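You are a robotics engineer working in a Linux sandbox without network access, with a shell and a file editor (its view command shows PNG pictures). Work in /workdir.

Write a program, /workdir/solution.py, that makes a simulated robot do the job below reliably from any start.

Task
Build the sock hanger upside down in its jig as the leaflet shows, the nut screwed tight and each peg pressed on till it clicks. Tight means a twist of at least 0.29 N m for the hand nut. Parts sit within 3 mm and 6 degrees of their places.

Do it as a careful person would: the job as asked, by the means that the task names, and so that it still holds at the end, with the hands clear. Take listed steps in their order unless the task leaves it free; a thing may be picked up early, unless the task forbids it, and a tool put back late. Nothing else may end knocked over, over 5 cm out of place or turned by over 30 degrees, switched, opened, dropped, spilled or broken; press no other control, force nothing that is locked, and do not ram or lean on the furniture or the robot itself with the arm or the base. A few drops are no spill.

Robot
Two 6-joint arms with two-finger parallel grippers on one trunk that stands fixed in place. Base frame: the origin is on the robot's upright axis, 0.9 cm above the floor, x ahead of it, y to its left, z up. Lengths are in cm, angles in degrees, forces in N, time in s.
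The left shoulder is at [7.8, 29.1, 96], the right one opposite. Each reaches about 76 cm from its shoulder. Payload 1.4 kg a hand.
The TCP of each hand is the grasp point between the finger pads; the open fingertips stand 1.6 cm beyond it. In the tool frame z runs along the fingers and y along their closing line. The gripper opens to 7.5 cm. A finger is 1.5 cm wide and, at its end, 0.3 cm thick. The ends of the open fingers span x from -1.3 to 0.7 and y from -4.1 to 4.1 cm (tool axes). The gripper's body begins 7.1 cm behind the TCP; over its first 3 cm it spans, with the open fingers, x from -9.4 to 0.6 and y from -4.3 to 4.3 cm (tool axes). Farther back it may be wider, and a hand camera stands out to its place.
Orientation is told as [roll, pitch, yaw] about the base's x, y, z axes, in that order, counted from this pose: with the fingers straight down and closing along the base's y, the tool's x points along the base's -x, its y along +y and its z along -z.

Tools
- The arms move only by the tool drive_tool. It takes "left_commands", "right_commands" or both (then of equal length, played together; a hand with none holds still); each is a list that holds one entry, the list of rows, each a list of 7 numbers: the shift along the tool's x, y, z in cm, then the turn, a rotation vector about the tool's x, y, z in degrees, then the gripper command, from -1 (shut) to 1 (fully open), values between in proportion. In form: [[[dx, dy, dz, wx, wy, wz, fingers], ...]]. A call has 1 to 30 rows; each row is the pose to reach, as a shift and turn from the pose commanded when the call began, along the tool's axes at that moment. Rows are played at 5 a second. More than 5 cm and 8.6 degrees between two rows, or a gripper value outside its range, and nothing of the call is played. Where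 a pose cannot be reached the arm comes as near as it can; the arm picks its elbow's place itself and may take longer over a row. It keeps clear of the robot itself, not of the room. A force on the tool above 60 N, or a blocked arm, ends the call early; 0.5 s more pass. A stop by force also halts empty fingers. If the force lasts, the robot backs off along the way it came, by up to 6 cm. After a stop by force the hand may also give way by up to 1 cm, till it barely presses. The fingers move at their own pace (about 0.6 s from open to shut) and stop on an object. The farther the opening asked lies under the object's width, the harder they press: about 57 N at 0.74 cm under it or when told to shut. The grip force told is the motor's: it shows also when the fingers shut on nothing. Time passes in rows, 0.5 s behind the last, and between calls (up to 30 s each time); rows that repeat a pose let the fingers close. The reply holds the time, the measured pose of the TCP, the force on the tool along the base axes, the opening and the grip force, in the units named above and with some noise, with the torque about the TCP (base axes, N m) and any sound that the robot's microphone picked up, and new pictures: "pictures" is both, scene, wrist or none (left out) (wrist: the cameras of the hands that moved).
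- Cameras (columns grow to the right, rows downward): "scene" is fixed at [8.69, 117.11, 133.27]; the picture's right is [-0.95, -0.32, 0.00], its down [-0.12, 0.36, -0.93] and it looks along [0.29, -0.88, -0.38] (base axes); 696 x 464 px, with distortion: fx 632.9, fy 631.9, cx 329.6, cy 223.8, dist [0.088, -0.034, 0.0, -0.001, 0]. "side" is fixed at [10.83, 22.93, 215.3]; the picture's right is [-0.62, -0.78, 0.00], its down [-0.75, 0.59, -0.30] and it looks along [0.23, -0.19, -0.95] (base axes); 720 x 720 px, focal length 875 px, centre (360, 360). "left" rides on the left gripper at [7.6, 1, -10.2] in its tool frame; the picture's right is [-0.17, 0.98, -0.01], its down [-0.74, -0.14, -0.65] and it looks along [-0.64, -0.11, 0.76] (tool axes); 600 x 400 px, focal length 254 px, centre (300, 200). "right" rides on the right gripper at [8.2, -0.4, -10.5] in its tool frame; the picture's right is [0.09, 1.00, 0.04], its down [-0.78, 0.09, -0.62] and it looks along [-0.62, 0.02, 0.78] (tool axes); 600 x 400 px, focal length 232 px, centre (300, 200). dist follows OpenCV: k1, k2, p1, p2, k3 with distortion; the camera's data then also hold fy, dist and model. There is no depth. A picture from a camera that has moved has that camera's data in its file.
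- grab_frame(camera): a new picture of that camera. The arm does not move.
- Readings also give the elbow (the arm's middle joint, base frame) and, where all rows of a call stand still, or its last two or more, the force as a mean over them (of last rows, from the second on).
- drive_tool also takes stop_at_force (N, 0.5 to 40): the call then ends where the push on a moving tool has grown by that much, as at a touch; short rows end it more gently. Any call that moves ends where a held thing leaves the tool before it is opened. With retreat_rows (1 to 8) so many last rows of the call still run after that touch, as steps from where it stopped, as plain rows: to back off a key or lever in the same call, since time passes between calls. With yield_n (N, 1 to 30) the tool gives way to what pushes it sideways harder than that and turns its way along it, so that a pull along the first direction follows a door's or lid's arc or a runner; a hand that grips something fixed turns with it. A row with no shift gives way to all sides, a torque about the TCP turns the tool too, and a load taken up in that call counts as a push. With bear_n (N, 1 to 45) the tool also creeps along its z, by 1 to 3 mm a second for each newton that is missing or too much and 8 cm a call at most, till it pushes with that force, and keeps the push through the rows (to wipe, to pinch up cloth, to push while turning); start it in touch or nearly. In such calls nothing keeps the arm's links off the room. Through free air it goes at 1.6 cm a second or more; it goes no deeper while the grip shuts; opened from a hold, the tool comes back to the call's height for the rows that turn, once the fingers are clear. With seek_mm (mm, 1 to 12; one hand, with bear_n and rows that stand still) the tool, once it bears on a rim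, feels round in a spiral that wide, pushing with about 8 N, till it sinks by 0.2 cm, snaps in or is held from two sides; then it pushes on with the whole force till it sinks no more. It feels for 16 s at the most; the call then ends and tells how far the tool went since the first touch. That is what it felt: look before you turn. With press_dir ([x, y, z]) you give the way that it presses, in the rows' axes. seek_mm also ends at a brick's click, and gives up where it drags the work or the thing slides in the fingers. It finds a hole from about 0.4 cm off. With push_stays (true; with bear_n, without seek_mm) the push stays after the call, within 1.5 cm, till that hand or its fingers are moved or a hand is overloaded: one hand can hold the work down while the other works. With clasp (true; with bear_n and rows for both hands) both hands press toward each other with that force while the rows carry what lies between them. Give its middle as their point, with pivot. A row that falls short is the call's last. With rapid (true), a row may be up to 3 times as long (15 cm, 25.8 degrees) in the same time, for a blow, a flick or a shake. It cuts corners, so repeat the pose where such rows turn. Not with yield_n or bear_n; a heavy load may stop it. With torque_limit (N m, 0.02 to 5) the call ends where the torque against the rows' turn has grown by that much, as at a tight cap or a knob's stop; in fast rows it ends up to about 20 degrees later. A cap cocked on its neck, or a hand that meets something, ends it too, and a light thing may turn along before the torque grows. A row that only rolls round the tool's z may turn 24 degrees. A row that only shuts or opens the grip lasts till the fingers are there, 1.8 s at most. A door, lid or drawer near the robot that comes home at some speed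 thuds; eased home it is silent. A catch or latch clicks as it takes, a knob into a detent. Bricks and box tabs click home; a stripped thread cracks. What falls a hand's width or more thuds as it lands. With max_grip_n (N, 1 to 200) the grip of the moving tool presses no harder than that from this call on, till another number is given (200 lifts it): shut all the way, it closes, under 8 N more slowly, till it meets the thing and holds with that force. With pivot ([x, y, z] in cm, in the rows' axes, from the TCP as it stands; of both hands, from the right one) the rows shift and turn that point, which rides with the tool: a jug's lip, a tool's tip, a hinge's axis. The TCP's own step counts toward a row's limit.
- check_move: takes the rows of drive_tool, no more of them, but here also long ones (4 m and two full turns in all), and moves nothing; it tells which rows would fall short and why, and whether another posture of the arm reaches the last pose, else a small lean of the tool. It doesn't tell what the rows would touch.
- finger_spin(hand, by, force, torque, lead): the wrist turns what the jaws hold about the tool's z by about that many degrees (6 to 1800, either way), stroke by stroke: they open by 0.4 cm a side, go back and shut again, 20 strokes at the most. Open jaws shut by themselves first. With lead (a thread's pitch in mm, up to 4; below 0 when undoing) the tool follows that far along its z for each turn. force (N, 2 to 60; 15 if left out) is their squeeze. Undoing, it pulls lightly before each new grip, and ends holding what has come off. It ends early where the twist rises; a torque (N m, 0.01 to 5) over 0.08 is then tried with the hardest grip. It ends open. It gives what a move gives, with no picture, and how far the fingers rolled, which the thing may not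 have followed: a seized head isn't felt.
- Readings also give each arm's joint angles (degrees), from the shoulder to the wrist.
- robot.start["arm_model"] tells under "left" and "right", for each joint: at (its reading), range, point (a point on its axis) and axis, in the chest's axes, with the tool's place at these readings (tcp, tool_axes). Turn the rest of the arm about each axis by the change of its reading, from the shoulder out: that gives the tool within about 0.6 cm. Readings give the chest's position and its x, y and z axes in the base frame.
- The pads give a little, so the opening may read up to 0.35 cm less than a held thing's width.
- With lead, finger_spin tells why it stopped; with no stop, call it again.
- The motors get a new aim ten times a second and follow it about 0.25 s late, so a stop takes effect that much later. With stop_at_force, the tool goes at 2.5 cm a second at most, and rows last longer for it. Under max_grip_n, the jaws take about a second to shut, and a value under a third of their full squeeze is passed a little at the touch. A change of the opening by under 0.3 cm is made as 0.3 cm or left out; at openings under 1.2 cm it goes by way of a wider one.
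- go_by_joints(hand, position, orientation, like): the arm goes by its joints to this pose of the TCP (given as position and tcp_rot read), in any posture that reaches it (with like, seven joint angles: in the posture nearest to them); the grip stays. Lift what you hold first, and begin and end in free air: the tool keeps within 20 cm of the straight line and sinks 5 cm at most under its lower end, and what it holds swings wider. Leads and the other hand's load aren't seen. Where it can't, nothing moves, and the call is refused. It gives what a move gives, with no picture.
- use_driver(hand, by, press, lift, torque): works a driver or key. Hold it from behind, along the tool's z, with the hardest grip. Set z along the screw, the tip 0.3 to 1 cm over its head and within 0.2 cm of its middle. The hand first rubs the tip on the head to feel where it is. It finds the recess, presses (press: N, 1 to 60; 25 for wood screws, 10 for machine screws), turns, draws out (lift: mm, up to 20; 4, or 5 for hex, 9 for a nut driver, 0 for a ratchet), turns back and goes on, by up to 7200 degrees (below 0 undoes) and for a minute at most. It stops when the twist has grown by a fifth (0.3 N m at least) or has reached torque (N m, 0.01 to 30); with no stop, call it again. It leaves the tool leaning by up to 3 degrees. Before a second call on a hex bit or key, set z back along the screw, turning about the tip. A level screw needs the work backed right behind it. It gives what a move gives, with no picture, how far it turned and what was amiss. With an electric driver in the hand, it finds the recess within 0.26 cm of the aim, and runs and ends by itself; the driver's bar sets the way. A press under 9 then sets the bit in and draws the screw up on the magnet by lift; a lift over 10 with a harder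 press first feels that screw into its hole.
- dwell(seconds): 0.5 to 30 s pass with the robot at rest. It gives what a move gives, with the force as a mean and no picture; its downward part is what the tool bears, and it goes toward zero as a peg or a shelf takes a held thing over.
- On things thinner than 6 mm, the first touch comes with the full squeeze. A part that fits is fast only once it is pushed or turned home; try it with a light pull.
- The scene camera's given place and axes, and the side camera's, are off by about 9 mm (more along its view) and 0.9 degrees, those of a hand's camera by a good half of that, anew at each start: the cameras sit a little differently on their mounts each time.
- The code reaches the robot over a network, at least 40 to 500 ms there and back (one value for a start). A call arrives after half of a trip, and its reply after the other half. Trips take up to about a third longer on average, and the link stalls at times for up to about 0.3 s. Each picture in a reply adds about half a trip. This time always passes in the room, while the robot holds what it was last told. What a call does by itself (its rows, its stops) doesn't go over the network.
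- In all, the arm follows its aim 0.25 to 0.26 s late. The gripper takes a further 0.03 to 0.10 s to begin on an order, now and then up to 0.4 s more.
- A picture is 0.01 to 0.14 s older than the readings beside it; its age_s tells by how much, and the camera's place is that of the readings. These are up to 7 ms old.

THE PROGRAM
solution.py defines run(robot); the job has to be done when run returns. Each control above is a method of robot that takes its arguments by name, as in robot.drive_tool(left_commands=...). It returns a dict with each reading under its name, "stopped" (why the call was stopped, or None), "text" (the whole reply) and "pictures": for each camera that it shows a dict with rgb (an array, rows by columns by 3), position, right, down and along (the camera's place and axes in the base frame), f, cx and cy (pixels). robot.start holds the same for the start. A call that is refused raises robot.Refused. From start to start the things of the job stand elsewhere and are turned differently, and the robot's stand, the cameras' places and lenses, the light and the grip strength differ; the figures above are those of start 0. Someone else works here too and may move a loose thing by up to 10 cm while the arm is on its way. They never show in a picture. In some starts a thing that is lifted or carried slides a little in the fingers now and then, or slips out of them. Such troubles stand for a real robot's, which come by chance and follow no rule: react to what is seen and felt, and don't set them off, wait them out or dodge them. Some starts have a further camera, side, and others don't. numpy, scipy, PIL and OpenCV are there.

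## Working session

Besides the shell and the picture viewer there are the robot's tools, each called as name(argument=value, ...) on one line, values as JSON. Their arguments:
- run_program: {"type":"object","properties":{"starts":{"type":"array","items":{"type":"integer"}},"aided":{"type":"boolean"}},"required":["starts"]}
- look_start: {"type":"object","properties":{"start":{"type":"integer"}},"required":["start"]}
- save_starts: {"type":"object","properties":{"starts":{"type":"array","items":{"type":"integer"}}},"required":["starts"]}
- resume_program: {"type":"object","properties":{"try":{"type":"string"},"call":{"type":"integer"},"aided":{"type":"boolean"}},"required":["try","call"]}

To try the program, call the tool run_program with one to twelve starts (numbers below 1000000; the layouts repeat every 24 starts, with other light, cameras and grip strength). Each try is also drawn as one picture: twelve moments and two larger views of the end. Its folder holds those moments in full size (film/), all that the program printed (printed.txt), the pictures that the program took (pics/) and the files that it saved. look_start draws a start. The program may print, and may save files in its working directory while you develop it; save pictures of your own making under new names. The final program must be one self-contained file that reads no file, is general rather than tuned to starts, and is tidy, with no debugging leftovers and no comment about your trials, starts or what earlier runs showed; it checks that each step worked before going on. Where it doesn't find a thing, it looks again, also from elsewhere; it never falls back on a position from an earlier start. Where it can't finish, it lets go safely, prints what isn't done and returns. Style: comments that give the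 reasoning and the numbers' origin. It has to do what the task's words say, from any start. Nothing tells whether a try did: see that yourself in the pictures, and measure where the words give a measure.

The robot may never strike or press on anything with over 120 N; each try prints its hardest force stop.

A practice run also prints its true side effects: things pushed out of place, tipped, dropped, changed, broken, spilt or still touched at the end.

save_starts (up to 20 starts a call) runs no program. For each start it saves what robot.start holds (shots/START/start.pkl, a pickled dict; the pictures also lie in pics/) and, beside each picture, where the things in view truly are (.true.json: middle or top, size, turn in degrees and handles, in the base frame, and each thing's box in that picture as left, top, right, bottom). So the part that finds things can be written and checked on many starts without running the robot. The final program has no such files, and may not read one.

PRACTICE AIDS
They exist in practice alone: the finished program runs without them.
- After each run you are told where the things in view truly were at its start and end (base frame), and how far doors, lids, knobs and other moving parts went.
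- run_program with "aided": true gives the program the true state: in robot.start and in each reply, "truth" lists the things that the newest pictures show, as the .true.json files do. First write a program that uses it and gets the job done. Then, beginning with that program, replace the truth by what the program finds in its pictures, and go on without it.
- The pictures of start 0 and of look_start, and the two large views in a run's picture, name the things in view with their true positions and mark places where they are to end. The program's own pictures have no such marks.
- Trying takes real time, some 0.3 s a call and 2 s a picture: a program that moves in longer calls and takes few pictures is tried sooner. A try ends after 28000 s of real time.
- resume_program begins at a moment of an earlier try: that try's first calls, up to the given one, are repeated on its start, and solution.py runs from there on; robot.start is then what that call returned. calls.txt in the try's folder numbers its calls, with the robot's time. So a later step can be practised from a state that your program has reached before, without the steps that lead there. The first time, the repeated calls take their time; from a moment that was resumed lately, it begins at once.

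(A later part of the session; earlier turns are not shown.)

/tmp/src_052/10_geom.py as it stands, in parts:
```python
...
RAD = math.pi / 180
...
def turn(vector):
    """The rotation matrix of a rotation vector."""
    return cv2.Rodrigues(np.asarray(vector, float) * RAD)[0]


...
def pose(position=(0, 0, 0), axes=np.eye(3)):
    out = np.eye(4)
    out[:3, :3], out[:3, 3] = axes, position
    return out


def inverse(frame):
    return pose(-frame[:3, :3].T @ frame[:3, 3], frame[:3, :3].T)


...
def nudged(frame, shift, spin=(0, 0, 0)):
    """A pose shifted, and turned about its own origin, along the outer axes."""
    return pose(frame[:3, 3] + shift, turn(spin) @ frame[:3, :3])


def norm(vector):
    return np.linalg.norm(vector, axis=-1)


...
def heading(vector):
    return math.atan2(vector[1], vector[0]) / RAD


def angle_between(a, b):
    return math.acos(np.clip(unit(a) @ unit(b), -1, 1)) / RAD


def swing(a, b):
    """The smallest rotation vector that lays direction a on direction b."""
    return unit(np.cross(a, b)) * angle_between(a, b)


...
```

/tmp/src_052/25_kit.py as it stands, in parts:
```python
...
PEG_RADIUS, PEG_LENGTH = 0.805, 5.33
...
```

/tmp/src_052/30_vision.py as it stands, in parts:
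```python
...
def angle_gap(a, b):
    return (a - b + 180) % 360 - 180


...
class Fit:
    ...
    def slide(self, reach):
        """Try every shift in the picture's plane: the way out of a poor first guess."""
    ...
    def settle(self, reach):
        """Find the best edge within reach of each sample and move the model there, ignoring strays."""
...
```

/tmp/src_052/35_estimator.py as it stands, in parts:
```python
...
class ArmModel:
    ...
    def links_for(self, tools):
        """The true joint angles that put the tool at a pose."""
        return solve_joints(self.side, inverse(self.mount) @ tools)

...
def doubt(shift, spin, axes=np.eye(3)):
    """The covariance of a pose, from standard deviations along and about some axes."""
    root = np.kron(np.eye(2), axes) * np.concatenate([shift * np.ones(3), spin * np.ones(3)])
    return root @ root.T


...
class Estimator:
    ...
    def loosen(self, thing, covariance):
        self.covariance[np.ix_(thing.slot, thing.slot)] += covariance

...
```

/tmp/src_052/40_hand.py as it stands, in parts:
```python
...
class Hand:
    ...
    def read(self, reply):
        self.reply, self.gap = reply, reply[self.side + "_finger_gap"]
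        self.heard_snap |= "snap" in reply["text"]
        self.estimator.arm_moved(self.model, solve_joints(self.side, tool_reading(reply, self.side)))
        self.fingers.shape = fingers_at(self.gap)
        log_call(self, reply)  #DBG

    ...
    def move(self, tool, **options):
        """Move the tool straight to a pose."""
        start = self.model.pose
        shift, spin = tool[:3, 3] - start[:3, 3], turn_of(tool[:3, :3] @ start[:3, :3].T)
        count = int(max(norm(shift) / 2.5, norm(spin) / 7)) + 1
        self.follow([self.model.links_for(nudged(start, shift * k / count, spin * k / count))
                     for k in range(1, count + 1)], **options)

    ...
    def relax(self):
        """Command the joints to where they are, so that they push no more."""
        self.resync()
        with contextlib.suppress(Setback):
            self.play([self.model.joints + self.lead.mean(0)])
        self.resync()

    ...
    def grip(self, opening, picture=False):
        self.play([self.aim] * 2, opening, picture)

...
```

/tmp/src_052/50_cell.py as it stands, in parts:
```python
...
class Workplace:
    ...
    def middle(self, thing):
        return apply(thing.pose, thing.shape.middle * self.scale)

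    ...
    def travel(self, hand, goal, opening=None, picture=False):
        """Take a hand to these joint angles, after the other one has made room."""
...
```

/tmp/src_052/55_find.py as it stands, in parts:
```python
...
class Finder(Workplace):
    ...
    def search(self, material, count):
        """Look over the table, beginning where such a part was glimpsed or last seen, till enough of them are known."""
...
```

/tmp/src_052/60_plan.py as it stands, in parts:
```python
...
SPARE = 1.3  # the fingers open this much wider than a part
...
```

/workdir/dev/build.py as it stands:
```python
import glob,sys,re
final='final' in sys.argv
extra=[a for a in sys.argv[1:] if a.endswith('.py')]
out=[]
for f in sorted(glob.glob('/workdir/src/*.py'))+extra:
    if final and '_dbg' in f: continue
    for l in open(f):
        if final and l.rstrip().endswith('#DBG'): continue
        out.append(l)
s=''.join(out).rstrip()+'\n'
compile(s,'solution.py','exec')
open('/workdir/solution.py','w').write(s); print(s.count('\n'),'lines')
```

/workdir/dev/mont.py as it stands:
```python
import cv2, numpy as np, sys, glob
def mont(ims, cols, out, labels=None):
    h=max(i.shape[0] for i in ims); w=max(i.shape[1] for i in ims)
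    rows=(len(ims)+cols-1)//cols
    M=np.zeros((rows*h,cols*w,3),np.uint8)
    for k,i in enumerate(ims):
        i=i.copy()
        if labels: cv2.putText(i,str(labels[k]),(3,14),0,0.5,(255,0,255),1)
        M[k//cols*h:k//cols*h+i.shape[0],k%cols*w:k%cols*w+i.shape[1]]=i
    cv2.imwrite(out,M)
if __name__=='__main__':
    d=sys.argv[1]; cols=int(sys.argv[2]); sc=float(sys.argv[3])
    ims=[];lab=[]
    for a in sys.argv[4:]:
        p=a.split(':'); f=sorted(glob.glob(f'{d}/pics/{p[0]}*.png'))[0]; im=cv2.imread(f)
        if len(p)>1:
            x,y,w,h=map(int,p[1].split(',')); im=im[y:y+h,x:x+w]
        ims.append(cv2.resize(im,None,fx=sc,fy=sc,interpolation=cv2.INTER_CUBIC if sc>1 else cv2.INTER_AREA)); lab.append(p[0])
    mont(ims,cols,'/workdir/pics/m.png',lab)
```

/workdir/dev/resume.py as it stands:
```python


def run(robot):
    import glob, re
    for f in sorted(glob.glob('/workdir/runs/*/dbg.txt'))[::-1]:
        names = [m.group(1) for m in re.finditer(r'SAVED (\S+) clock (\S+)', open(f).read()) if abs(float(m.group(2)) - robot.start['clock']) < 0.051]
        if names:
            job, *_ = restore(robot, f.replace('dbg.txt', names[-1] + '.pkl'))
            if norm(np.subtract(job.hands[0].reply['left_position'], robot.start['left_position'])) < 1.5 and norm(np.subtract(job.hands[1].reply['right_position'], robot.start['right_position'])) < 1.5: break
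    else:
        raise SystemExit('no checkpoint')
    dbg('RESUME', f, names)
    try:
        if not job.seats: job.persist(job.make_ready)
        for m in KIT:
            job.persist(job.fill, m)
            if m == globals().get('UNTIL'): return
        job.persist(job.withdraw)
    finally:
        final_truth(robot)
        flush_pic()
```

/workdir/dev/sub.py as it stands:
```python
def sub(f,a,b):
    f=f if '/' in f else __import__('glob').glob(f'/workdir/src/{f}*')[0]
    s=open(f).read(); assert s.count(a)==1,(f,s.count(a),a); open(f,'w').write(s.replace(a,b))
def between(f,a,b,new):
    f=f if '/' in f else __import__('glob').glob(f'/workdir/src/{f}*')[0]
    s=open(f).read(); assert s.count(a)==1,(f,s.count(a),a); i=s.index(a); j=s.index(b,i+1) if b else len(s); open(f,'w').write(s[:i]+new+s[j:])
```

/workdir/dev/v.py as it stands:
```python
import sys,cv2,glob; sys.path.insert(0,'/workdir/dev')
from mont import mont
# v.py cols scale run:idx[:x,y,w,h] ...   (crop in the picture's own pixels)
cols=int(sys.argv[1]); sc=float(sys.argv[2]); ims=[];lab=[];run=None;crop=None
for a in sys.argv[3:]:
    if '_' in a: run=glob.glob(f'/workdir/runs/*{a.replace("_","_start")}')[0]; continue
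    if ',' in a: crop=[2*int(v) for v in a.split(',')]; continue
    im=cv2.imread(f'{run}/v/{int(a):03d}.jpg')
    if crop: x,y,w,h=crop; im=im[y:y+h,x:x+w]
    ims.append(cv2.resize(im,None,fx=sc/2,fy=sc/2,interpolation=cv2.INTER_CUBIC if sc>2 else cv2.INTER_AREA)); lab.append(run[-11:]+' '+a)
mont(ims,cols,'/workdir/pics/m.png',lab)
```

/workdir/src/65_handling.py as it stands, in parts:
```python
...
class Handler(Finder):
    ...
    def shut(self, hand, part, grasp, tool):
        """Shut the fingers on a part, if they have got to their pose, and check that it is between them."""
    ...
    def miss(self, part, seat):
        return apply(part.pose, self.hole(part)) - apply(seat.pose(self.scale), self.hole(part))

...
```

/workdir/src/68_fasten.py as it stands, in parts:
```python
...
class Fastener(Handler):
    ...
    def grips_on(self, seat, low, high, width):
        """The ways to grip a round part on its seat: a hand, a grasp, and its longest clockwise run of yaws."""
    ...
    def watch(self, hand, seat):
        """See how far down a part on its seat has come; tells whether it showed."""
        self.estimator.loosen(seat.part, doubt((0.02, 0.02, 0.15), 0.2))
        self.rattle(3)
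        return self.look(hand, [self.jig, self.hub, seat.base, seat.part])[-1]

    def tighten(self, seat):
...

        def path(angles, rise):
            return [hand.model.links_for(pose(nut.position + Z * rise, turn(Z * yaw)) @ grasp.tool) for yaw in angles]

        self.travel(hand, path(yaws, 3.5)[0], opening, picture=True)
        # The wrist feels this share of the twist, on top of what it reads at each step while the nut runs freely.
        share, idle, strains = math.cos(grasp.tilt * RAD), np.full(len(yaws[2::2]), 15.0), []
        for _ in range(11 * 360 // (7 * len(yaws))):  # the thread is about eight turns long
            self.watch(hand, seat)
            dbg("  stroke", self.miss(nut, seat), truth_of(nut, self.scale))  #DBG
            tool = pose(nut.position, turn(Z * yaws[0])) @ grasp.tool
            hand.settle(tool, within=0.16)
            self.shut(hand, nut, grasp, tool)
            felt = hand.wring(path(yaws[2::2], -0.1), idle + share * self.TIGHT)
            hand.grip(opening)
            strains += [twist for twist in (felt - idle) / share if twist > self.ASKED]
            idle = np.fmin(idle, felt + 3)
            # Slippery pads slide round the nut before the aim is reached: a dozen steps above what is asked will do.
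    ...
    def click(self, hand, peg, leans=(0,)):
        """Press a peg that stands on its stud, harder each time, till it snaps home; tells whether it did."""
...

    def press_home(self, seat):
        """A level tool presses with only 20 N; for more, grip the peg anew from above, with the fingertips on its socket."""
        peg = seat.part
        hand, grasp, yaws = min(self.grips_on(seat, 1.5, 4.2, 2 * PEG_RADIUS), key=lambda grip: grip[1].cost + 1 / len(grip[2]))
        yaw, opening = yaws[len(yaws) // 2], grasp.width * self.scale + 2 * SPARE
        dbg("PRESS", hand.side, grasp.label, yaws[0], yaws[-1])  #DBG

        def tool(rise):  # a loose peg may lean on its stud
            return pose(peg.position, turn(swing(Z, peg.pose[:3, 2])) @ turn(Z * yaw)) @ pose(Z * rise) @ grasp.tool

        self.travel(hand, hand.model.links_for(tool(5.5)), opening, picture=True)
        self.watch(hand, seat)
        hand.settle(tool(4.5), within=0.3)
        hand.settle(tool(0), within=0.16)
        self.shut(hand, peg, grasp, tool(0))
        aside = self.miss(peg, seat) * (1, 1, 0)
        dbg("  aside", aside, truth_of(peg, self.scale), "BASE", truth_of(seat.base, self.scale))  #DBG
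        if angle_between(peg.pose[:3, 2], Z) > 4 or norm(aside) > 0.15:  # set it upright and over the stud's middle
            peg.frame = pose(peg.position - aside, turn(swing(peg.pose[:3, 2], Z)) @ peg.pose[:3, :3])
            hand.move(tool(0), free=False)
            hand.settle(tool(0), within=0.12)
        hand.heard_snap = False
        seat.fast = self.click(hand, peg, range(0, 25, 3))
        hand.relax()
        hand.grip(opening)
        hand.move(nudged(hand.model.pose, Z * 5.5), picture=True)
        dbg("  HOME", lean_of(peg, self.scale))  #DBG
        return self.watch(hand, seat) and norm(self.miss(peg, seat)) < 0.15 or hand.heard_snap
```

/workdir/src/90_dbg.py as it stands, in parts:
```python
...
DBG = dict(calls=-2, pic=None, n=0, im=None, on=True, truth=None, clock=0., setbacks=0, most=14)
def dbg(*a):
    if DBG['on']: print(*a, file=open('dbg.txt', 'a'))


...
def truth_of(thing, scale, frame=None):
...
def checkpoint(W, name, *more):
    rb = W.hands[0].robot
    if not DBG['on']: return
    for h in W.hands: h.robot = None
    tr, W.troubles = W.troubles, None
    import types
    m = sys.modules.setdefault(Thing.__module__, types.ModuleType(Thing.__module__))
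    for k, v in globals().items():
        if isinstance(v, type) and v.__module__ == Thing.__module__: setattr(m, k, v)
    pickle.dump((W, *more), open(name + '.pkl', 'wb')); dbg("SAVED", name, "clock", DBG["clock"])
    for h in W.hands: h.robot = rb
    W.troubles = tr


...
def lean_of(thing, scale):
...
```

```bash
cd /workdir; cat > /tmp/e.py <<'E'
exec(open('/workdir/dev/sub.py').read())
sub('90','''dbg("SAVED", name, "clock", DBG["clock"])''','''dbg("SAVED", name, "clock", DBG["clock"])
    if W.seats.get('yellow'): dbg('LEANS', [(t['tilt'], round(t['centre'][0]), round(t['centre'][1])) for t in DBG['truth'] or () if t['name'] == 'swivel peg' and t['centre'][2] > W.table + 8])''')
E
python /tmp/e.py; python dev/build.py dev/resume.py
```

```text
2924 lines
```

resume_program(try="052_start83", call=526, aided=true)

```text
start 83: the program ran to its end; ended at 1426 s after 398 calls; force stops 0; side effects: none; picture: runs/056_start83/film.png
truly, at the start (base frame, cm): hanger arm middle [30.8, 11.1, 74.7], turned -82.0 degrees; hanger arm middle [35.0, 14.6, 74.7], turned -83.0 degrees; hanger arm middle [52.6, 20.1, 74.7], turned 63.0 degrees; hanger arm middle [60.9, 10.5, 74.7], turned -17.0 degrees; clamp disc middle [31.8, 26.5, 74.1], turned -97.0 degrees; swivel peg middle [27.8, -10.0, 74.4], turned 105.0 degrees; swivel peg middle [58.7, -43.1, 74.4], turned -171.0 degrees; swivel peg middle [49.9, -46.2, 74.4], turned 163.0 degrees; swivel peg middle [62.6, -5.7, 74.4], turned 121.0 degrees; swivel peg middle [38.4, -8.8, 75.3], turned -44.0 degrees; swivel peg middle [31.6, -27.8, 74.4], turned -116.0 degrees; swivel peg middle [59.7, -35.9, 74.4], turned -84.0 degrees; swivel peg middle [38.5, -33.2, 75.2], turned 53.0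 degrees; hand nut middle [40.1, -49.0, 74.9], turned 94.0 degrees; swivel peg middle [59.4, -21.6, 74.8], turned -64.0 degrees; hanger hub middle [46.8, -7.6, 79.5], turned -88.0 degrees
truly, at the end (base frame, cm): hanger arm middle [53.2, -13.6, 82.2], turned -43.0 degrees; hanger arm middle [40.7, -13.9, 82.2], turned -135.0 degrees; hanger arm middle [52.8, -1.3, 82.2], turned 47.0 degrees; hanger arm middle [40.5, -1.7, 82.2], turned 136.0 degrees; clamp disc middle [46.9, -7.7, 82.7], turned -6.0 degrees; swivel peg middle [52.6, -13.1, 85.0], turned -162.0 degrees; swivel peg middle [36.6, -18.0, 85.0], turned -76.0 degrees; swivel peg middle [41.3, -13.4, 85.0], turned -63.0 degrees; swivel peg middle [36.3, 2.4, 85.0], turned 61.0 degrees; swivel peg middle [52.3, -1.8, 85.0], turned 126.0 degrees; swivel peg middle [57.5, -17.6, 85.0], turned -132.0 degrees; swivel peg middle [41.0, -2.2, 85.0], turned 151.0 degrees; swivel peg middle [56.7, 3.1, 85.0], turned 150.0 degrees; hand nut middle [46.8, -7.7, 84.4], turned 120.0 degrees; swivel peg middle [46.7, -7.7, 87.4], turned -154.0 degrees; pin board middle [45.8, -32.8, 74.4], turned -90.0 degrees
```

```bash
cd /workdir; grep -E '^(  press .*True|  aside|  HOME|FINAL swivel|PRESS|LEANS|  CONFIRM|PICK)' runs/056_start83/dbg.txt | sed -E 's/TRUE-est \[[^]]*\]//; s/BASE.*//; s/\[[^]]*\] \[[^]]*\] \[[^]]*\] True/True/; s/foot.*//' | cut -c1-170
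```

```text
LEANS []
LEANS []
LEANS []
PRESS right (0, 1.5, 0, 12) 96 -51
  aside [-0.01 -0.    0.  ]  tilt 1/1 yaw -164.0/46 
  press 25 True LEAN 1 yaw -164.0 at [52.5, -13.2, 85.0] est [-0.8  0.8]
  HOME LEAN 1 yaw -164.0 at [52.5, -13.2, 85.0] est [-0.8  0.8]
LEANS [(1, 52, -13)]
PICK peg yellow left (2.85, -0.47, 0, -12) (0, 0) [43.31 33.97 74.52] cost 1.3 seat
  CONFIRM 0.99/0.98 0.82/0.85 shift 0.17  tilt 2/0 yaw 124.0/-57 
LEANS [(1, 52, -13), (2, 52, -2)]
PRESS right (0, 1.5, 0, 24) 68 -2
  aside [-0.01  0.01  0.  ]  tilt 1/1 yaw 124.0/-57 
  press 28 True LEAN 1 yaw 124.0 at [52.4, -2.0, 85.0] est [-0.9  0.6]
  HOME LEAN 1 yaw 124.0 at [52.4, -2.0, 85.0] est [-0.9  0.6]
LEANS [(1, 52, -13), (1, 52, -2)]
PICK peg yellow right (2.85, -0.47, 180, 34) (0, 0) [ 52.03 -47.01  74.54] cost 1.8 seat
  CONFIRM 0.99/0.97 0.74/0.78 shift 0.13  tilt 2/0 yaw -79.0/-78 
LEANS [(0, 52, -13), (2, 41, -13), (0, 52, -2)]
PRESS right (0, 1.5, 0, 12) 138 -86
  aside [ 0.07 -0.    0.  ]  tilt 4/2 yaw -62.0/-79 
  press 35 True LEAN 3 yaw -63.0 at [41.0, -13.4, 85.0] est [ 1.4 -1.2]
  HOME LEAN 3 yaw -64.0 at [41.1, -13.4, 85.0] est [ 1.4 -1.2]
LEANS [(0, 52, -13), (3, 41, -13), (0, 52, -2)]
PICK peg yellow right (2.85, -0.47, 180, 44) (-30, 0) [ 58.97 -33.33  74.51] cost 6.7 seat
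  press 28 True LEAN 3 yaw 150.0 at [41.2, -2.2, 85.0] est [ 2.4 -1.9]
  CONFIRM 0.82/0.96 0.59/0.75 shift 0.22  tilt 2/0 yaw 150.0/149 
LEANS [(0, 52, -13), (2, 41, -13), (0, 52, -2), (2, 41, -2)]
PICK peg blue right (2.85, -0.47, 0, -12) (0, 0) [ 32.03 -25.77  74.41] cost 1.2 seat
  CONFIRM 1.00/1.00 0.85/0.86 shift 0.15  tilt 1/0 yaw -133.0/47 
LEANS [(0, 52, -13), (1, 41, -13), (0, 52, -2), (1, 57, -18), (1, 41, -2)]
PICK peg blue right (2.85, -0.47, 0, -12) (0, 0) [ 36.49 -35.37  75.3 ] cost 1.8 seat
  CONFIRM 0.97/0.97 0.82/0.81 shift 0.17  tilt 0/0 yaw -178.0/2 
LEANS [(0, 52, -13), (0, 41, -13), (0, 52, -2), (1, 57, -18), (1, 41, -2), (0, 57, 3)]
PRESS left (0, 1.5, 0, 34) 5 -58
  aside [ 0.01 -0.04  0.  ]  tilt 4/0 yaw 149.0/3 
  press 25 True LEAN 3 yaw 150.0 at [56.7, 3.0, 85.0] est [-0.1  0.2]
  HOME LEAN 3 yaw 150.0 at [56.7, 3.0, 85.0] est [-0.1  0.2]
LEANS [(0, 53, -13), (0, 41, -13), (0, 52, -2), (1, 57, -18), (1, 41, -2), (3, 57, 3)]
PICK peg blue right (2.85, -0.47, 180, 44) (0, 0) [ 60.89 -42.73  74.52] cost 1.4 seat
  press 28 True LEAN 2 yaw -77.0 at [36.4, -17.9, 85.0] est [ 1.3 -1. ]
  CONFIRM 0.65/0.77 0.53/0.60 shift 0.27  tilt 2/0 yaw -77.0/-76 
LEANS [(0, 52, -13), (2, 36, -18), (0, 41, -13), (0, 52, -2), (0, 57, -18), (0, 41, -2), (2, 57, 3)]
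PICK peg blue left (2.85, -0.47, 180, 44) (0, 0) [65.87 19.42 74.46] cost 1.3 seat
  press 22 True LEAN 2 yaw 61.0 at [36.3, 2.5, 85.0] est [1.7 1. ]
  CONFIRM 0.95/0.94 0.69/0.70 shift 0.06  tilt 2/0 yaw 61.0/60 
LEANS [(0, 53, -13), (1, 36, -18), (0, 41, -13), (2, 36, 2), (0, 52, -2), (0, 57, -18), (0, 41, -2), (1, 57, 3)]
PICK peg red right (2.85, -0.47, 0, -12) (0, 0) [ 46.9  -57.89  74.54] cost 1.6 seat
  CONFIRM 0.96/0.96 0.82/0.82 shift 0.02  tilt 0/0 yaw -176.0/4 
LEANS [(0, 53, -13), (1, 36, -18), (0, 41, -13), (1, 36, 2), (0, 52, -2), (0, 57, -18), (0, 41, -2), (1, 57, 3), (0, 47, -8)]
PRESS right (0, 1.5, 0, 12) 124 -65
  aside [-0.01 -0.    0.  ]  tilt 5/0 yaw -154.0/4 
  press 32 True LEAN 4 yaw -154.0 at [46.7, -7.7, 87.4] est [ 0.2 -0.2]
  HOME LEAN 4 yaw -154.0 at [46.7, -7.7, 87.4] est [ 0.2 -0.2]
LEANS [(0, 53, -13), (1, 37, -18), (0, 41, -13), (1, 36, 2), (0, 52, -2), (0, 58, -18), (0, 41, -2), (0, 57, 3), (4, 47, -8)]
FINAL swivel peg [(0, 52.6, -13.1, 85.0), (1, 36.6, -18.0, 85.0), (0, 41.3, -13.4, 85.0), (1, 36.3, 2.4, 85.0), (0, 52.3, -1.8, 85.0), (0, 57.5, -17.6, 85.0), (0, 41.0, -
```

```bash
cd /workdir; grep -n -A3 'def angle_gap' src/10_geom.py; sed -n '/^class Grasp/,/^def /p' src/60_plan.py | head -n 50; cat > dev/t_twist.py <<'E'
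import glob,re,collections
import numpy as np
R=[]
for f in sorted(glob.glob('/workdir/runs/0[45]*/dbg.txt')):
    if int(f.split('/')[3][:3])<45: continue
    cur=None
    for l in open(f):
        if l.startswith('PRESS'):
            m=re.search(r'(\d+)\) (-?\d+) (-?\d+)',l); cur=dict(t=int(m[1]),yaw=(int(m[2])+int(m[3]))/2,span=int(m[2])-int(m[3]),snap=False)
        if not cur: continue
        m=re.search(r'tilt (\d+)/(\d+) yaw (\S+)/(\S+)',l)
        if l.startswith('    at grasp') and m: cur['t0']=int(m[1]); cur['y0']=float(m[3]); cur['ye']=float(m[4])
        if 'grip<shut' in l: cur['gap']=float(re.search(r'gap (\S+)',l)[1])
        if l.startswith('  aside') and m and 't0' in cur: cur['t1']=int(m[1]); cur['y1']=float(m[3]); R.append(cur)
        if l.startswith('  press ') and 'True' in l: cur['snap']=True
        if l.startswith('SAVED'): cur=None
B=collections.defaultdict(list)
for c in R:
    mis=abs((c['yaw']-c['y0']+90)%180-90); B[int(mis//10)].append(c)
for k in sorted(B): print(k*10,len(B[k]),'added',sorted(c['t1']-c['t0'] for c in B[k]),'turned %.0f'%np.mean([abs((c['y1']-c['y0']+90)%180-90) for c in B[k]]),'gap %.2f'%np.mean([c['gap'] for c in B[k]]),'snap',sum(c['snap'] for c in B[k]))
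print(collections.Counter((c['t'],c['span']//30*30) for c in R).most_common())
print('yaw est err',sorted(round(abs((c['ye']-c['y0']+90)%180-90)) for c in R)[::-1][:30])
E
python dev/t_twist.py
```

```text
class Grasp:
    """A tool pose in a part's frame, with the pads' patch between two heights centred on x.

    The pads turn the part till their closing line has only those of the part's axes in it that square names.
    """

    def __init__(self, x, low, high, yaw, tilt, width, cost, final=True, square=(1, 1, 0), frame=np.eye(4)):
        axes = tool_axes(yaw, tilt)
        pad = PAD @ axes.T
        lift = low - pad[:, 2].min() + 0.08
        middle = pad[pad[:, 2] + lift < high].mean(0)
        self.pinch, self.from_pinch = frame @ pose(X * x), pose((-middle[0], -middle[1], lift), axes)
        self.tool = self.pinch @ self.from_pinch
        self.yaw, self.tilt, self.width, self.final, self.square = yaw, tilt, width, final, square
        self.cost = cost + 0.4 * ((tilt - 10) / 40)**2
        self.label = (x, low, yaw, tilt)  #DBG

    def askew(self, kind, yaw, lean):
        """For fingers that come down askew: the tool's pose, the part's width between them, and the added cost.

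        A long part swings round as they shut. Of leaning fingers, the lower one is to stand on the floor.
        """
        span, cost = self.width, 0.0
        if kind in ("arm", "peg") and (yaw or lean):
            span = (span + PAD_LENGTH * math.sin(abs(yaw) * RAD)) / math.cos(yaw * RAD)
            cost = (abs(yaw) / 12)**1.6 * (1 + (kind == "arm")) + abs(lean) / 4 if self.yaw % 180 == 0 else math.inf
        lift = max((span + SPARE + 0.6) / 2 * math.sin(abs(lean) * RAD) - 0.35, 0)
        return self.pinch @ pose(Z * lift, turn(Z * yaw) @ turn(X * lean)) @ self.from_pinch, span, cost


def grasps_for(kind):
0 13 added [-1, -1, 0, 0, 0, 0, 0, 1, 1, 1, 1, 1, 2] turned 6 gap 1.08 snap 13
10 17 added [-1, 0, 0, 0, 0, 0, 0, 0, 1, 1, 1, 1, 1, 1, 2, 3, 3] turned 11 gap 1.19 snap 16
20 51 added [-2, -1, -1, -1, -1, -1, -1, -1, 0, 0, 0, 0, 0, 0, 0, 0, 0, 0, 0, 0, 0, 0, 0, 0, 1, 1, 1, 1, 1, 1, 1, 1, 1, 1, 2, 2, 2, 2, 2, 2, 3, 3, 3, 3, 3, 4, 4, 4, 4, 5, 5] turned 13 gap 1.29 snap 49
30 28 added [-3, -1, -1, 0, 0, 0, 0, 0, 0, 0, 0, 0, 0, 0, 0, 0, 0, 0, 0, 1, 1, 1, 1, 1, 2, 2, 2, 3] turned 5 gap 1.54 snap 28
40 9 added [-1, 0, 0, 0, 0, 0, 1, 1, 1] turned 1 gap 1.70 snap 8
50 8 added [-1, 0, 0, 0, 0, 0, 0, 1] turned 0 gap 1.72 snap 8
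60 22 added [-1, -1, -1, 0, 0, 0, 0, 0, 0, 0, 0, 0, 0, 0, 0, 1, 1, 1, 1, 2, 2, 9] turned 2 gap 1.64 snap 21
70 15 added [-1, -1, 0, 0, 0, 0, 0, 1, 1, 1, 1, 2, 2, 2, 5] turned 9 gap 1.47 snap 14
80 16 added [-1, -1, -1, -1, -1, 0, 0, 0, 0, 0, 0, 0, 0, 1, 1, 6] turned 3 gap 1.36 snap 11
[((12, 210), 80), ((34, 30), 17), ((34, 60), 15), ((12, 180), 10), ((24, 60), 8), ((42, 30), 7), ((24, 120), 7), ((24, 30), 6), ((42, 60), 5), ((24, 90), 5), ((12, 60), 4), ((12, 150), 4), ((42, 0), 4), ((24, 0), 2), ((12, 90), 2), ((12, 120), 2), ((34, 90), 1)]
yaw est err [89, 6, 4, 4, 4, 4, 4, 4, 4, 4, 4, 4, 4, 3, 3, 3, 3, 3, 3, 3, 3, 3, 3, 3, 3, 3, 2, 2, 2, 2]
```

```bash
cd /workdir; grep -n -A3 'def angle_gap\|def swing\|def heading' src/*.py | cut -c1-200; cat > /tmp/e.py <<'E'
exec(open('/workdir/dev/sub.py').read())
sub('68','''        """See how far down a part on its seat has come; tells whether it showed."""
        self.estimator.loosen(seat.part, doubt((0.02, 0.02, 0.15), 0.2))''','''        """See how far down a part on its seat has come, and how a peg leans; tells whether it showed."""
        self.estimator.loosen(seat.part, doubt((0.02, 0.02, 0.15), 3 if seat.part.kind == "peg" else 0.2))''')
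between('68','    def press_home(self, seat):',None,'''    def set_upright(self, hand, seat):
        """A peg can lean on its stud by 7 degrees, and stays so: while it is gripped, turn it upright over the stud's middle."""
        peg = seat.part
        for _ in range(3):
            seen = self.watch(hand, seat)  #DBG
            aside = self.miss(peg, seat) * (1, 1, 0)
            dbg("  aside", seen, aside, truth_of(peg, self.scale), (peg.pose[:2, 2] / RAD).round(1), "BASE", truth_of(seat.base, self.scale))  #DBG
            if angle_between(peg.pose[:3, 2], Z) < 3 and norm(aside) < 0.15:
                break
            upright = pose(peg.position - aside, turn(swing(peg.pose[:3, 2], Z)) @ peg.pose[:3, :3])
            tool, peg.frame = upright @ inverse(peg.pose) @ hand.model.pose, upright
            hand.move(tool, free=False)
            hand.settle(tool, within=0.12)

    def press_home(self, seat):
        """A level tool presses with only 20 N; for more, grip the peg anew from above, with the fingertips on its socket."""
        peg = seat.part

        def cost(grasp, yaw, yaws):
            # Pads that meet its flat sides 15 to 35 degrees askew twist and tip it; on its jaws' backs they slide.
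            askew = abs(angle_gap(2 * yaw, 2 * heading(peg.pose[:3, 0]))) / 2
            return grasp.cost + abs(yaw - np.mean(yaws)) / 400 + np.interp(askew, (0, 8, 20, 42, 65, 90), (0, 0.1, 1, 0.3, 0.3, 0.8))

        grips = [(hand, grasp, yaw, yaws) for hand, grasp, yaws in self.grips_on(seat, 1.5, 4.2, 2 * PEG_RADIUS) for yaw in yaws]
        hand, grasp, yaw, _ = min(grips, key=lambda grip: cost(*grip[1:]) + 1 / len(grip[3]))
        opening = grasp.width * self.scale + 2 * SPARE
        dbg("PRESS", hand.side, grasp.label, yaw, yaw, _[0], _[-1], "peg %.0f" % heading(peg.pose[:3, 0]))  #DBG

        def tool(rise):
            return pose(peg.position, turn(swing(Z, peg.pose[:3, 2])) @ turn(Z * yaw)) @ pose(Z * rise) @ grasp.tool

        self.travel(hand, hand.model.links_for(tool(5.5)), opening, picture=True)
        self.watch(hand, seat)
        hand.settle(tool(4.5), within=0.3)
        hand.settle(tool(0), within=0.16)
        self.shut(hand, peg, grasp, tool(0))
        if hand.gap < 1.2 * self.scale:  # its flat sides lie on the pads
            side = hand.model.pose[:3, 1] * np.sign(hand.model.pose[:3, 1] @ peg.pose[:3, 1])
            peg.frame = nudged(peg.pose, spin=swing(peg.pose[:3, 1], side))
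        self.set_upright(hand, seat)
        hand.heard_snap = False
        seat.fast = self.click(hand, peg, range(0, 25, 3))
        hand.relax()
        if seat.fast:
            peg.frame = nudged(peg.pose, -self.miss(peg, seat))
            self.set_upright(hand, seat)
            hand.relax()
        hand.grip(opening)
        hand.move(nudged(hand.model.pose, Z * 5.5), picture=True)
        dbg("  HOME", lean_of(peg, self.scale))  #DBG
        return self.watch(hand, seat) and norm(self.miss(peg, seat)) < 0.15 or hand.heard_snap
''')
sub('68','''            seen = self.watch(hand, seat)  #DBG
''','''            self.watch(hand, seat)
''')
sub('68','dbg("  aside", seen, aside,','dbg("  aside", aside,')
E
python /tmp/e.py; grep -n -A4 'def nudged' src/10_geom.py; python dev/build.py dev/resume.py
```

```text
src/10_geom.py:64:def heading(vector):
src/10_geom.py-65-    return math.atan2(vector[1], vector[0]) / RAD
src/10_geom.py-66-
src/10_geom.py-67-
--
src/10_geom.py:72:def swing(a, b):
src/10_geom.py-73-    """The smallest rotation vector that lays direction a on direction b."""
src/10_geom.py-74-    return unit(np.cross(a, b)) * angle_between(a, b)
src/10_geom.py-75-
--
src/30_vision.py:16:def angle_gap(a, b):
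src/30_vision.py-17-    return (a - b + 180) % 360 - 180
src/30_vision.py-18-
src/30_vision.py-19-
47:def nudged(frame, shift, spin=(0, 0, 0)):
48-    """A pose shifted, and turned about its own origin, along the outer axes."""
49-    return pose(frame[:3, 3] + shift, turn(spin) @ frame[:3, :3])
50-
51-
2947 lines
```

```bash
cd /workdir; sed -i 's/nudged(peg.pose, spin=swing/nudged(peg.pose, 0, swing/' src/68_fasten.py; grep -n 'nudged(peg.pose' src/68_fasten.py; python dev/build.py dev/resume.py
```

```text
198:            peg.frame = nudged(peg.pose, 0, swing(peg.pose[:3, 1], side))
204:            peg.frame = nudged(peg.pose, -self.miss(peg, seat))
2947 lines
```

resume_program(try="052_start84", call=993, aided=true)

```text
start 84: the program ran to its end; ended at 1653 s after 36 calls; force stops 0; side effects: none; picture: runs/057_start84/film.png
truly, at the start (base frame, cm): hanger arm middle [43.6, 36.5, 75.0], turned -109.0 degrees; hanger arm middle [49.4, 30.6, 75.0], turned -94.0 degrees; hanger arm middle [57.4, 36.4, 75.0], turned -121.0 degrees; hanger arm middle [59.1, 18.1, 75.0], turned 173.0 degrees; clamp disc middle [67.1, 25.7, 74.3], turned 103.0 degrees; swivel peg middle [68.1, -29.7, 74.6], turned -121.0 degrees; swivel peg middle [68.5, -21.1, 74.6], turned 57.0 degrees; swivel peg middle [49.3, -6.9, 75.7], turned 161.0 degrees; swivel peg middle [42.3, -38.6, 74.6], turned 131.0 degrees; swivel peg middle [28.3, -24.0, 74.6], turned 167.0 degrees; swivel peg middle [41.3, -10.2, 75.3], turned -104.0 degrees; swivel peg middle [50.8, -14.8, 75.0], turned 102.0 degrees; swivel peg middle [37.0, 12.5, 74.6], turned 20.0 degrees; hand nut middle [61.6, -23.6, 75.2], turned -18.0 degrees; swivel peg middle [34.7, -35.2,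 74.6], turned 173.0 degrees; pin board middle [43.4, -24.1, 74.7], turned -102.0 degrees
truly, at the end (base frame, cm): hanger arm middle [57.4, -5.2, 83.1], turned -59.0 degrees; hanger arm middle [60.5, 7.8, 83.1], turned 31.0 degrees; hanger arm middle [44.3, -2.1, 83.1], turned -149.0 degrees; hanger arm middle [47.4, 10.9, 83.1], turned 121.0 degrees; clamp disc middle [52.4, 2.8, 83.6], turned 28.0 degrees; swivel peg middle [47.9, 10.2, 86.1], turned 150.0 degrees; swivel peg middle [38.9, -5.3, 86.0], turned -120.0 degrees; swivel peg middle [59.8, 7.4, 86.0], turned 179.0 degrees; swivel peg middle [60.6, -10.6, 86.0], turned 167.0 degrees; swivel peg middle [45.0, -1.7, 86.0], turned -117.0 degrees; swivel peg middle [44.3, 16.3, 86.0], turned 68.0 degrees; swivel peg middle [57.0, -4.5, 86.0], turned -140.0 degrees; swivel peg middle [65.8, 11.0, 86.0], turned 138.0 degrees; hand nut middle [52.4, 2.8, 85.4], turned 61.0 degrees; swivel peg middle [52.3, 2.9, 88.6], turned 149.0 degrees
```

resume_program(try="052_start84", call=511, aided=true)

```text
start 84: the program ran to its end; ended at 1715 s after 597 calls; force stops 1, the hardest at 60 N; side effects: none; picture: runs/058_start84/film.png
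truly, at the start (base frame, cm): hanger arm middle [43.6, 36.5, 75.0], turned -109.0 degrees; hanger arm middle [49.4, 30.6, 75.0], turned -94.0 degrees; hanger arm middle [57.4, 36.4, 75.0], turned -121.0 degrees; hanger arm middle [59.1, 18.1, 75.0], turned 173.0 degrees; clamp disc middle [67.1, 25.7, 74.3], turned 103.0 degrees; swivel peg middle [68.1, -29.7, 74.6], turned -121.0 degrees; swivel peg middle [68.5, -21.1, 74.6], turned 57.0 degrees; swivel peg middle [49.3, -6.9, 75.7], turned 161.0 degrees; swivel peg middle [42.3, -38.6, 74.6], turned 131.0 degrees; swivel peg middle [28.3, -24.0, 74.6], turned 167.0 degrees; swivel peg middle [41.3, -10.2, 75.3], turned -104.0 degrees; swivel peg middle [50.8, -14.8, 75.0], turned 102.0 degrees; swivel peg middle [37.0, 12.5, 74.6], turned 20.0 degrees; hand nut middle [61.6, -23.6, 75.2], turned -18.0 degrees; swivel peg middle [34.7, -35.2, 74.6], turned 173.0 degrees; pin board middle [43.4, -24.1, 74.7], turned -102.0 degrees
truly, at the end (base frame, cm): hanger arm middle [57.4, -5.2, 83.1], turned -59.0 degrees; hanger arm middle [60.5, 7.8, 83.1], turned 31.0 degrees; hanger arm middle [44.3, -2.1, 83.1], turned -150.0 degrees; hanger arm middle [47.4, 10.9, 83.1], turned 121.0 degrees; clamp disc middle [52.4, 2.8, 83.6], turned 28.0 degrees; swivel peg middle [45.0, -1.7, 86.0], turned -72.0 degrees; swivel peg middle [38.9, -5.2, 86.0], turned -119.0 degrees; swivel peg middle [59.8, 7.4, 86.0], turned -176.0 degrees; swivel peg middle [60.7, -10.5, 86.0], turned 169.0 degrees; swivel peg middle [47.9, 10.2, 86.0], turned -160.0 degrees; swivel peg middle [44.2, 16.2, 86.0], turned 78.0 degrees; swivel peg middle [57.0, -4.5, 86.0], turned -127.0 degrees; swivel peg middle [65.9, 11.0, 86.0], turned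 137.0 degrees; hand nut middle [52.4, 2.9, 85.4], turned 61.0 degrees; swivel peg middle [52.4, 2.9, 88.6], turned 155.0 degrees
```

```bash
cd /workdir; cat > dev/lean.sh <<'E'
#!/bin/bash
grep -E '^(  press .*True|  aside|  HOME|FINAL swivel|PRESS|SETBACK|    at grasp.*tilt [0-9]/)' /workdir/runs/$1/dbg.txt | sed -E 's/TRUE-est \[[^]]*\]//; s/BASE.*//; s/\[[^]]*\] \[[^]]*\] \[[^]]*\] True/True/; s/foot \[[^]]*\]//; s/ at \[[^]]*\]//' | cut -c1-${2:-130}
E
chmod +x dev/lean.sh; dev/lean.sh 057_start84; dev/lean.sh 058_start84; python dev/brief.py 058 84
```

```text
PRESS left (0, 1.5, 0, 24) -30 -30 -9 -51 peg 151
    at grasp err [-0.05  0.07  0.15]  tilt 6/4 yaw 153.0/151 
  aside [-0.01  0.    0.  ]  tilt 8/4 yaw 149.0/152  [-3.7  2.4] 
  aside [0. 0. 0.]  tilt 4/0 yaw 149.0/152  [ 0.  -0.1] 
  press 35 True LEAN 3 yaw 149.0 est [ 0.  -0.1]
  aside [ 0. -0.  0.]  tilt 3/1 yaw 149.0/152  [-1.1  0.9] 
  HOME LEAN 3 yaw 149.0 est [-1.1  0.9]
FINAL swivel peg [(0, 47.9, 10.2, 86.1), (1, 38.9, -5.3, 86.0), (0, 59.8, 7.4, 86.0), (0, 60.6, -10.6, 86.0), (0, 45.0, -1.7, 86.0
PRESS left (0, 1.5, 0, 34) 5 5 5 -51 peg 5
    at grasp err [-0.01 -0.    0.01]  tilt 7/9 yaw -179.0/1 
  aside [0.1  0.05 0.  ]  tilt 12/11 yaw -176.0/6  [10.7  3.7] 
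  aside [-0.  0.  0.]  tilt 1/1 yaw -175.0/7  [1.1 0.4] 
  press 40 True LEAN 1 yaw -175.0 est [1.1 0.4]
  aside [ 0.02 -0.    0.  ]  tilt 2/3 yaw -175.0/7  [ 2.8 -0.4] 
  HOME LEAN 1 yaw -176.0 est [ 2.8 -0.4]
PRESS right (0, 1.5, 0, 34) 54 54 54 5 peg 52
    at grasp err [-0.03  0.09  0.05]  tilt 1/1 yaw -132.0/52 
  aside [-0.04 -0.01  0.  ]  tilt 3/1 yaw -127.0/55  [0.5 0.9] 
  press 35 True LEAN 3 yaw -127.0 est [0.5 0.9]
  aside [-0.04 -0.02 -0.  ]  tilt 2/3 yaw -127.0/56  [1.  2.4] 
  HOME LEAN 2 yaw -127.0 est [1.  2.4]
PRESS left (0, 1.5, 0, 12) 19 19 82 -135 peg 17
    at grasp err [ 0.06 -0.03 -0.08]  tilt 2/3 yaw -166.0/15 
  aside [ 0.02 -0.01  0.  ]  tilt 3/5 yaw -159.0/21  [4.5 0.2] 
  aside [ 0. -0.  0.]  tilt 1/0 yaw -159.0/20  [-0.1  0.1] 
  aside [0.01 0.   0.  ]  tilt 1/0 yaw -159.0/19  [0.4 0.1] 
  HOME LEAN 1 yaw -160.0 est [0.4 0.1]
PRESS left (0, 1.5, 0, 24) -72 -72 33 -114 peg -74
    at grasp err [ 0.05 -0.09  0.06]  tilt 1/1 yaw -73.0/-73 
  aside [ 0.01 -0.03  0.  ]  tilt 4/1 yaw -73.0/-70  [-0.7  1.2] 
  press 35 True LEAN 4 yaw -73.0 est [-0.7  1.2]
  aside [-0.   -0.01  0.  ]  tilt 4/2 yaw -73.0/-72  [-0.8  2.2] 
  HOME LEAN 4 yaw -73.0 est [-0.8  2.2]
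PRESS left (0, 1.5, 0, 42) -2 -2 -2 -30 peg -48
    at grasp err [-0.05 -0.06  0.11]  tilt 2/2 yaw 136.0/-45 
  aside [-0.03  0.02  0.  ]  tilt 1/1 yaw 136.0/-44  [-0.5 -0.1] 
  aside [0.   0.01 0.  ]  tilt 0/1 yaw 136.0/-43  [-0.6  0.1] 
  HOME LEAN 0 yaw 136.0 est [-0.6  0.1]
PRESS right (0, 1.5, 0, 42) -9 -9 61 -16 peg -12
    at grasp err [-0.05  0.07  0.13]  tilt 2/1 yaw 166.0/-11 
  aside [-0.01 -0.    0.  ]  tilt 3/2 yaw 170.0/-8  [-1.8 -1.5] 
  press 35 True LEAN 2 yaw 170.0 est [-1.8 -1.5]
  aside [ 0. -0.  0.]  tilt 2/3 yaw 170.0/-8  [-2.7 -0.8] 
  HOME LEAN 2 yaw 170.0 est [-2.7 -0.8]
PRESS left (0, 1.5, 0, 12) -100 -100 89 -128 peg 78
    at grasp err [0.05 0.05 0.19]  tilt 1/1 yaw 77.0/76 
  aside [ 0.01 -0.    0.  ]  tilt 2/2 yaw 77.0/79  [ 1.1 -1.8] 
  press 40 True LEAN 2 yaw 78.0 est [ 1.1 -1.8]
  aside [ 0.   -0.01  0.  ]  tilt 2/2 yaw 78.0/78  [ 1.2 -1.6] 
  HOME LEAN 2 yaw 78.0 est [ 1.2 -1.6]
PRESS right (0, 1.5, 0, 12) 61 61 145 -72 peg 65
    at grasp err [ 0.02  0.04 -0.07]  tilt 3/3 yaw -118.0/64 
  aside [-0.   -0.02  0.  ]  tilt 2/3 yaw -119.0/61  [-1.7  1.9] 
  press 35 True LEAN 2 yaw -119.0 est [-1.7  1.9]
  aside [ 0.01 -0.    0.  ]  tilt 2/2 yaw -119.0/62  [-1.7  0. ] 
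  HOME LEAN 2 yaw -120.0 est [-1.7  0. ]
PRESS left (0, 1.5, 0, 24) -23 -23 -9 -51 peg 155
    at grasp err [ 0.09 -0.05  0.22]  tilt 3/1 yaw 154.0/155 
  aside [-0.    0.01  0.  ]  tilt 3/1 yaw 155.0/157  [0.2 1.2] 
  press 35 True LEAN 2 yaw 155.0 est [0.2 1.2]
  aside [-0.  0.  0.]  tilt 2/2 yaw 155.0/157  [-1.   1.5] 
  HOME LEAN 2 yaw 155.0 est [-1.   1.5]
FINAL swivel peg [(0, 45.0, -1.7, 86.0), (1, 38.9, -5.2, 86.0), (0, 59.8, 7.4, 86.0), (0, 60.7, -10.5, 86.0), (0, 47.9, 10.2, 86.0
   0 v0    PRESS left (0, 1.5, 0, 34) 5 5 5 -51 peg 5 |
 928 v5    yellow r x2.9 y0 t0 s0/0 (52,-17) c4.7 seat |hlspC
 982 v17   PRESS right (0, 1.5, 0, 34) 54 54 54 5 peg 52 |
1012 v21   yellow r x2.9 y0 t-12 s-30/0 (31,-24) c8.2 seat |hlspC
1059 v33   PRESS left (0, 1.5, 0, 12) 19 19 82 -135 peg 17 |
1099 v38   yellow r x2.9 y180 t44 s-20/0 (70,-26) c4.6 seat |hls-Uhls-UUspC
1200 v61   PRESS left (0, 1.5, 0, 24) -72 -72 33 -114 peg -74 |
1238 v65   blue l x2.9 y0 t24 s0/0 (34,12) c7.4 relay |T
1269 v70   blue l x2.9 y0 t0 s0/0 (48,34) c1.7 seat |hlspC
1310 v82   PRESS left (0, 1.5, 0, 42) -2 -2 -2 -30 peg -48 |
1343 v86   blue r x2.9 y0 t-24 s-20/0 (45,-40) c5.2 seat |hlspC
1397 v98   PRESS right (0, 1.5, 0, 42) -9 -9 61 -16 peg -12 |
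1423 v102  blue l x2.9 y180 t34 s0/0 (43,-12) c2.9 seat |hlspC
1482 v114  PRESS left (0, 1.5, 0, 12) -100 -100 89 -128 peg 78 |
1512 v118  blue r x2.9 y0 t48 s-20/0 (68,-23) c11.1 relay |T
1544 v123  blue r x2.9 y0 t-12 s0/0 (47,-46) c1.2 seat |hlspC
1586 v135  PRESS right (0, 1.5, 0, 12) 61 61 145 -72 peg 65 |
1613 v139  red r x3.7 y180 t44 s0/0 (38,-35) c4.8 seat |hlspC
1664 v150  PRESS left (0, 1.5, 0, 24) -23 -23 -9 -51 peg 155 |
```

```bash
cd /workdir; grep -E '^      v[0-9]+ peg' runs/057_start84/dbg.txt | cut -c1-140; echo; grep -B1 '^  aside' runs/058_start84/dbg.txt | grep ' v' | cut -c1-130; python dev/v.py 2 0.6 057_84 1 2 3 4
```

```text
      v1 peg red sup 0.94 out 222 shown 1.00 sur 1.4 [ 0.01 -0.01  0.12 -2.44 -3.    0.15 -0.  ]
      v2 peg red sup 0.92 out 114 shown 0.42 sur 0.9 [ 0.03 -0.02 -0.01  0.33 -0.58  2.21 -0.  ]
      v3 peg red sup 0.92 out 115 shown 0.43 sur 0.2 [ 0.    0.    0.03  0.1  -0.01  0.14 -0.  ]
      v4 peg red sup 0.89 out 122 shown 0.44 sur 0.6 [ 0.01 -0.01  0.05 -1.21 -1.29 -0.08 -0.  ]
      v5 peg red sup 0.91 out 219 shown 1.00 sur 1.1 [-0.01 -0.01  0.04 -0.5  -0.71 -4.15  0.  ]

      v2 peg yellow sup 0.98 out 146 shown 0.49 sur 1.3 [ 0.    0.04  0.05 -0.02  3.05  0.74 -0.  ]
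      v3 peg yellow sup 0.93 out 145 shown 0.47 sur 0.4 [ 0.01  0.    0.02 -0.3   1.18  0.34 -0.  ]
      v4 peg yellow sup 0.94 out 122 shown 0.43 sur 1.0 [0.08 0.   0.01 0.91 1.51 0.34 0.  ]
      v19 peg yellow sup 0.80 out 146 shown 0.44 sur 2.9 [-0.15 -0.19 -0.22 -1.78  1.7   1.39  0.  ]
      v20 peg yellow sup 0.98 out 154 shown 0.46 sur 3.4 [-0.26 -0.17 -0.16 -2.77  1.45  0.78 -0.  ]
      v35 peg yellow sup 0.96 out 99 shown 0.35 sur 0.7 [ 0.02 -0.   -0.01 -0.27  1.62  0.8  -0.  ]
      v36 peg yellow sup 0.90 out 114 shown 0.37 sur 0.6 [ 0.01 -0.01  0.05 -0.12 -0.19 -1.66 -0.  ]
      v37 peg yellow sup 0.97 out 105 shown 0.34 sur 0.6 [ 0.03  0.01 -0.02  0.01  0.69 -1.21 -0.  ]
      v63 peg yellow sup 0.89 out 98 shown 0.36 sur 1.0 [-0.01 -0.02  0.04 -2.28 -0.15  0.9  -0.  ]
      v64 peg yellow sup 0.88 out 108 shown 0.36 sur 1.0 [-0.01 -0.02  0.1  -1.19 -0.06 -0.96 -0.  ]
      v84 peg blue sup 0.80 out 204 shown 0.83 sur 1.1 [-0.08  0.01  0.03  0.92 -2.7   0.71  0.  ]
      v85 peg blue sup 0.69 out 214 shown 0.86 sur 0.7 [ 0.04  0.02  0.05 -0.08 -0.33  0.57 -0.  ]
      v100 peg blue sup 0.70 out 175 shown 0.52 sur 0.6 [-0.03  0.03  0.04  0.33 -1.05  0.35  0.  ]
      v101 peg blue sup 0.69 out 188 shown 0.55 sur 0.9 [ 0.04 -0.    0.09 -0.85 -1.41  0.2  -0.  ]
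      v116 peg blue sup 0.94 out 116 shown 0.39 sur 0.9 [ 0.01 -0.03 -0.05  2.05  0.56 -0.37  0.  ]
      v117 peg blue sup 0.97 out 124 shown 0.41 sur 0.7 [-0.01 -0.05  0.01 -0.24  0.17 -1.05  0.  ]
      v137 peg blue sup 0.63 out 89 shown 0.31 sur 0.8 [ 0.02 -0.03  0.01 -0.68 -0.04 -0.45 -0.  ]
      v138 peg blue sup 0.73 out 116 shown 0.39 sur 1.1 [ 0.02 -0.    0.09  2.52 -0.25  1.92  0.  ]
      v152 peg red sup 0.91 out 141 shown 0.47 sur 0.8 [-0.02 -0.02  0.03 -0.18  0.77  0.55 -0.  ]
      v153 peg red sup 0.94 out 144 shown 0.49 sur 0.6 [-0.    0.01  0.06 -0.58 -1.57  0.24  0.  ]
```

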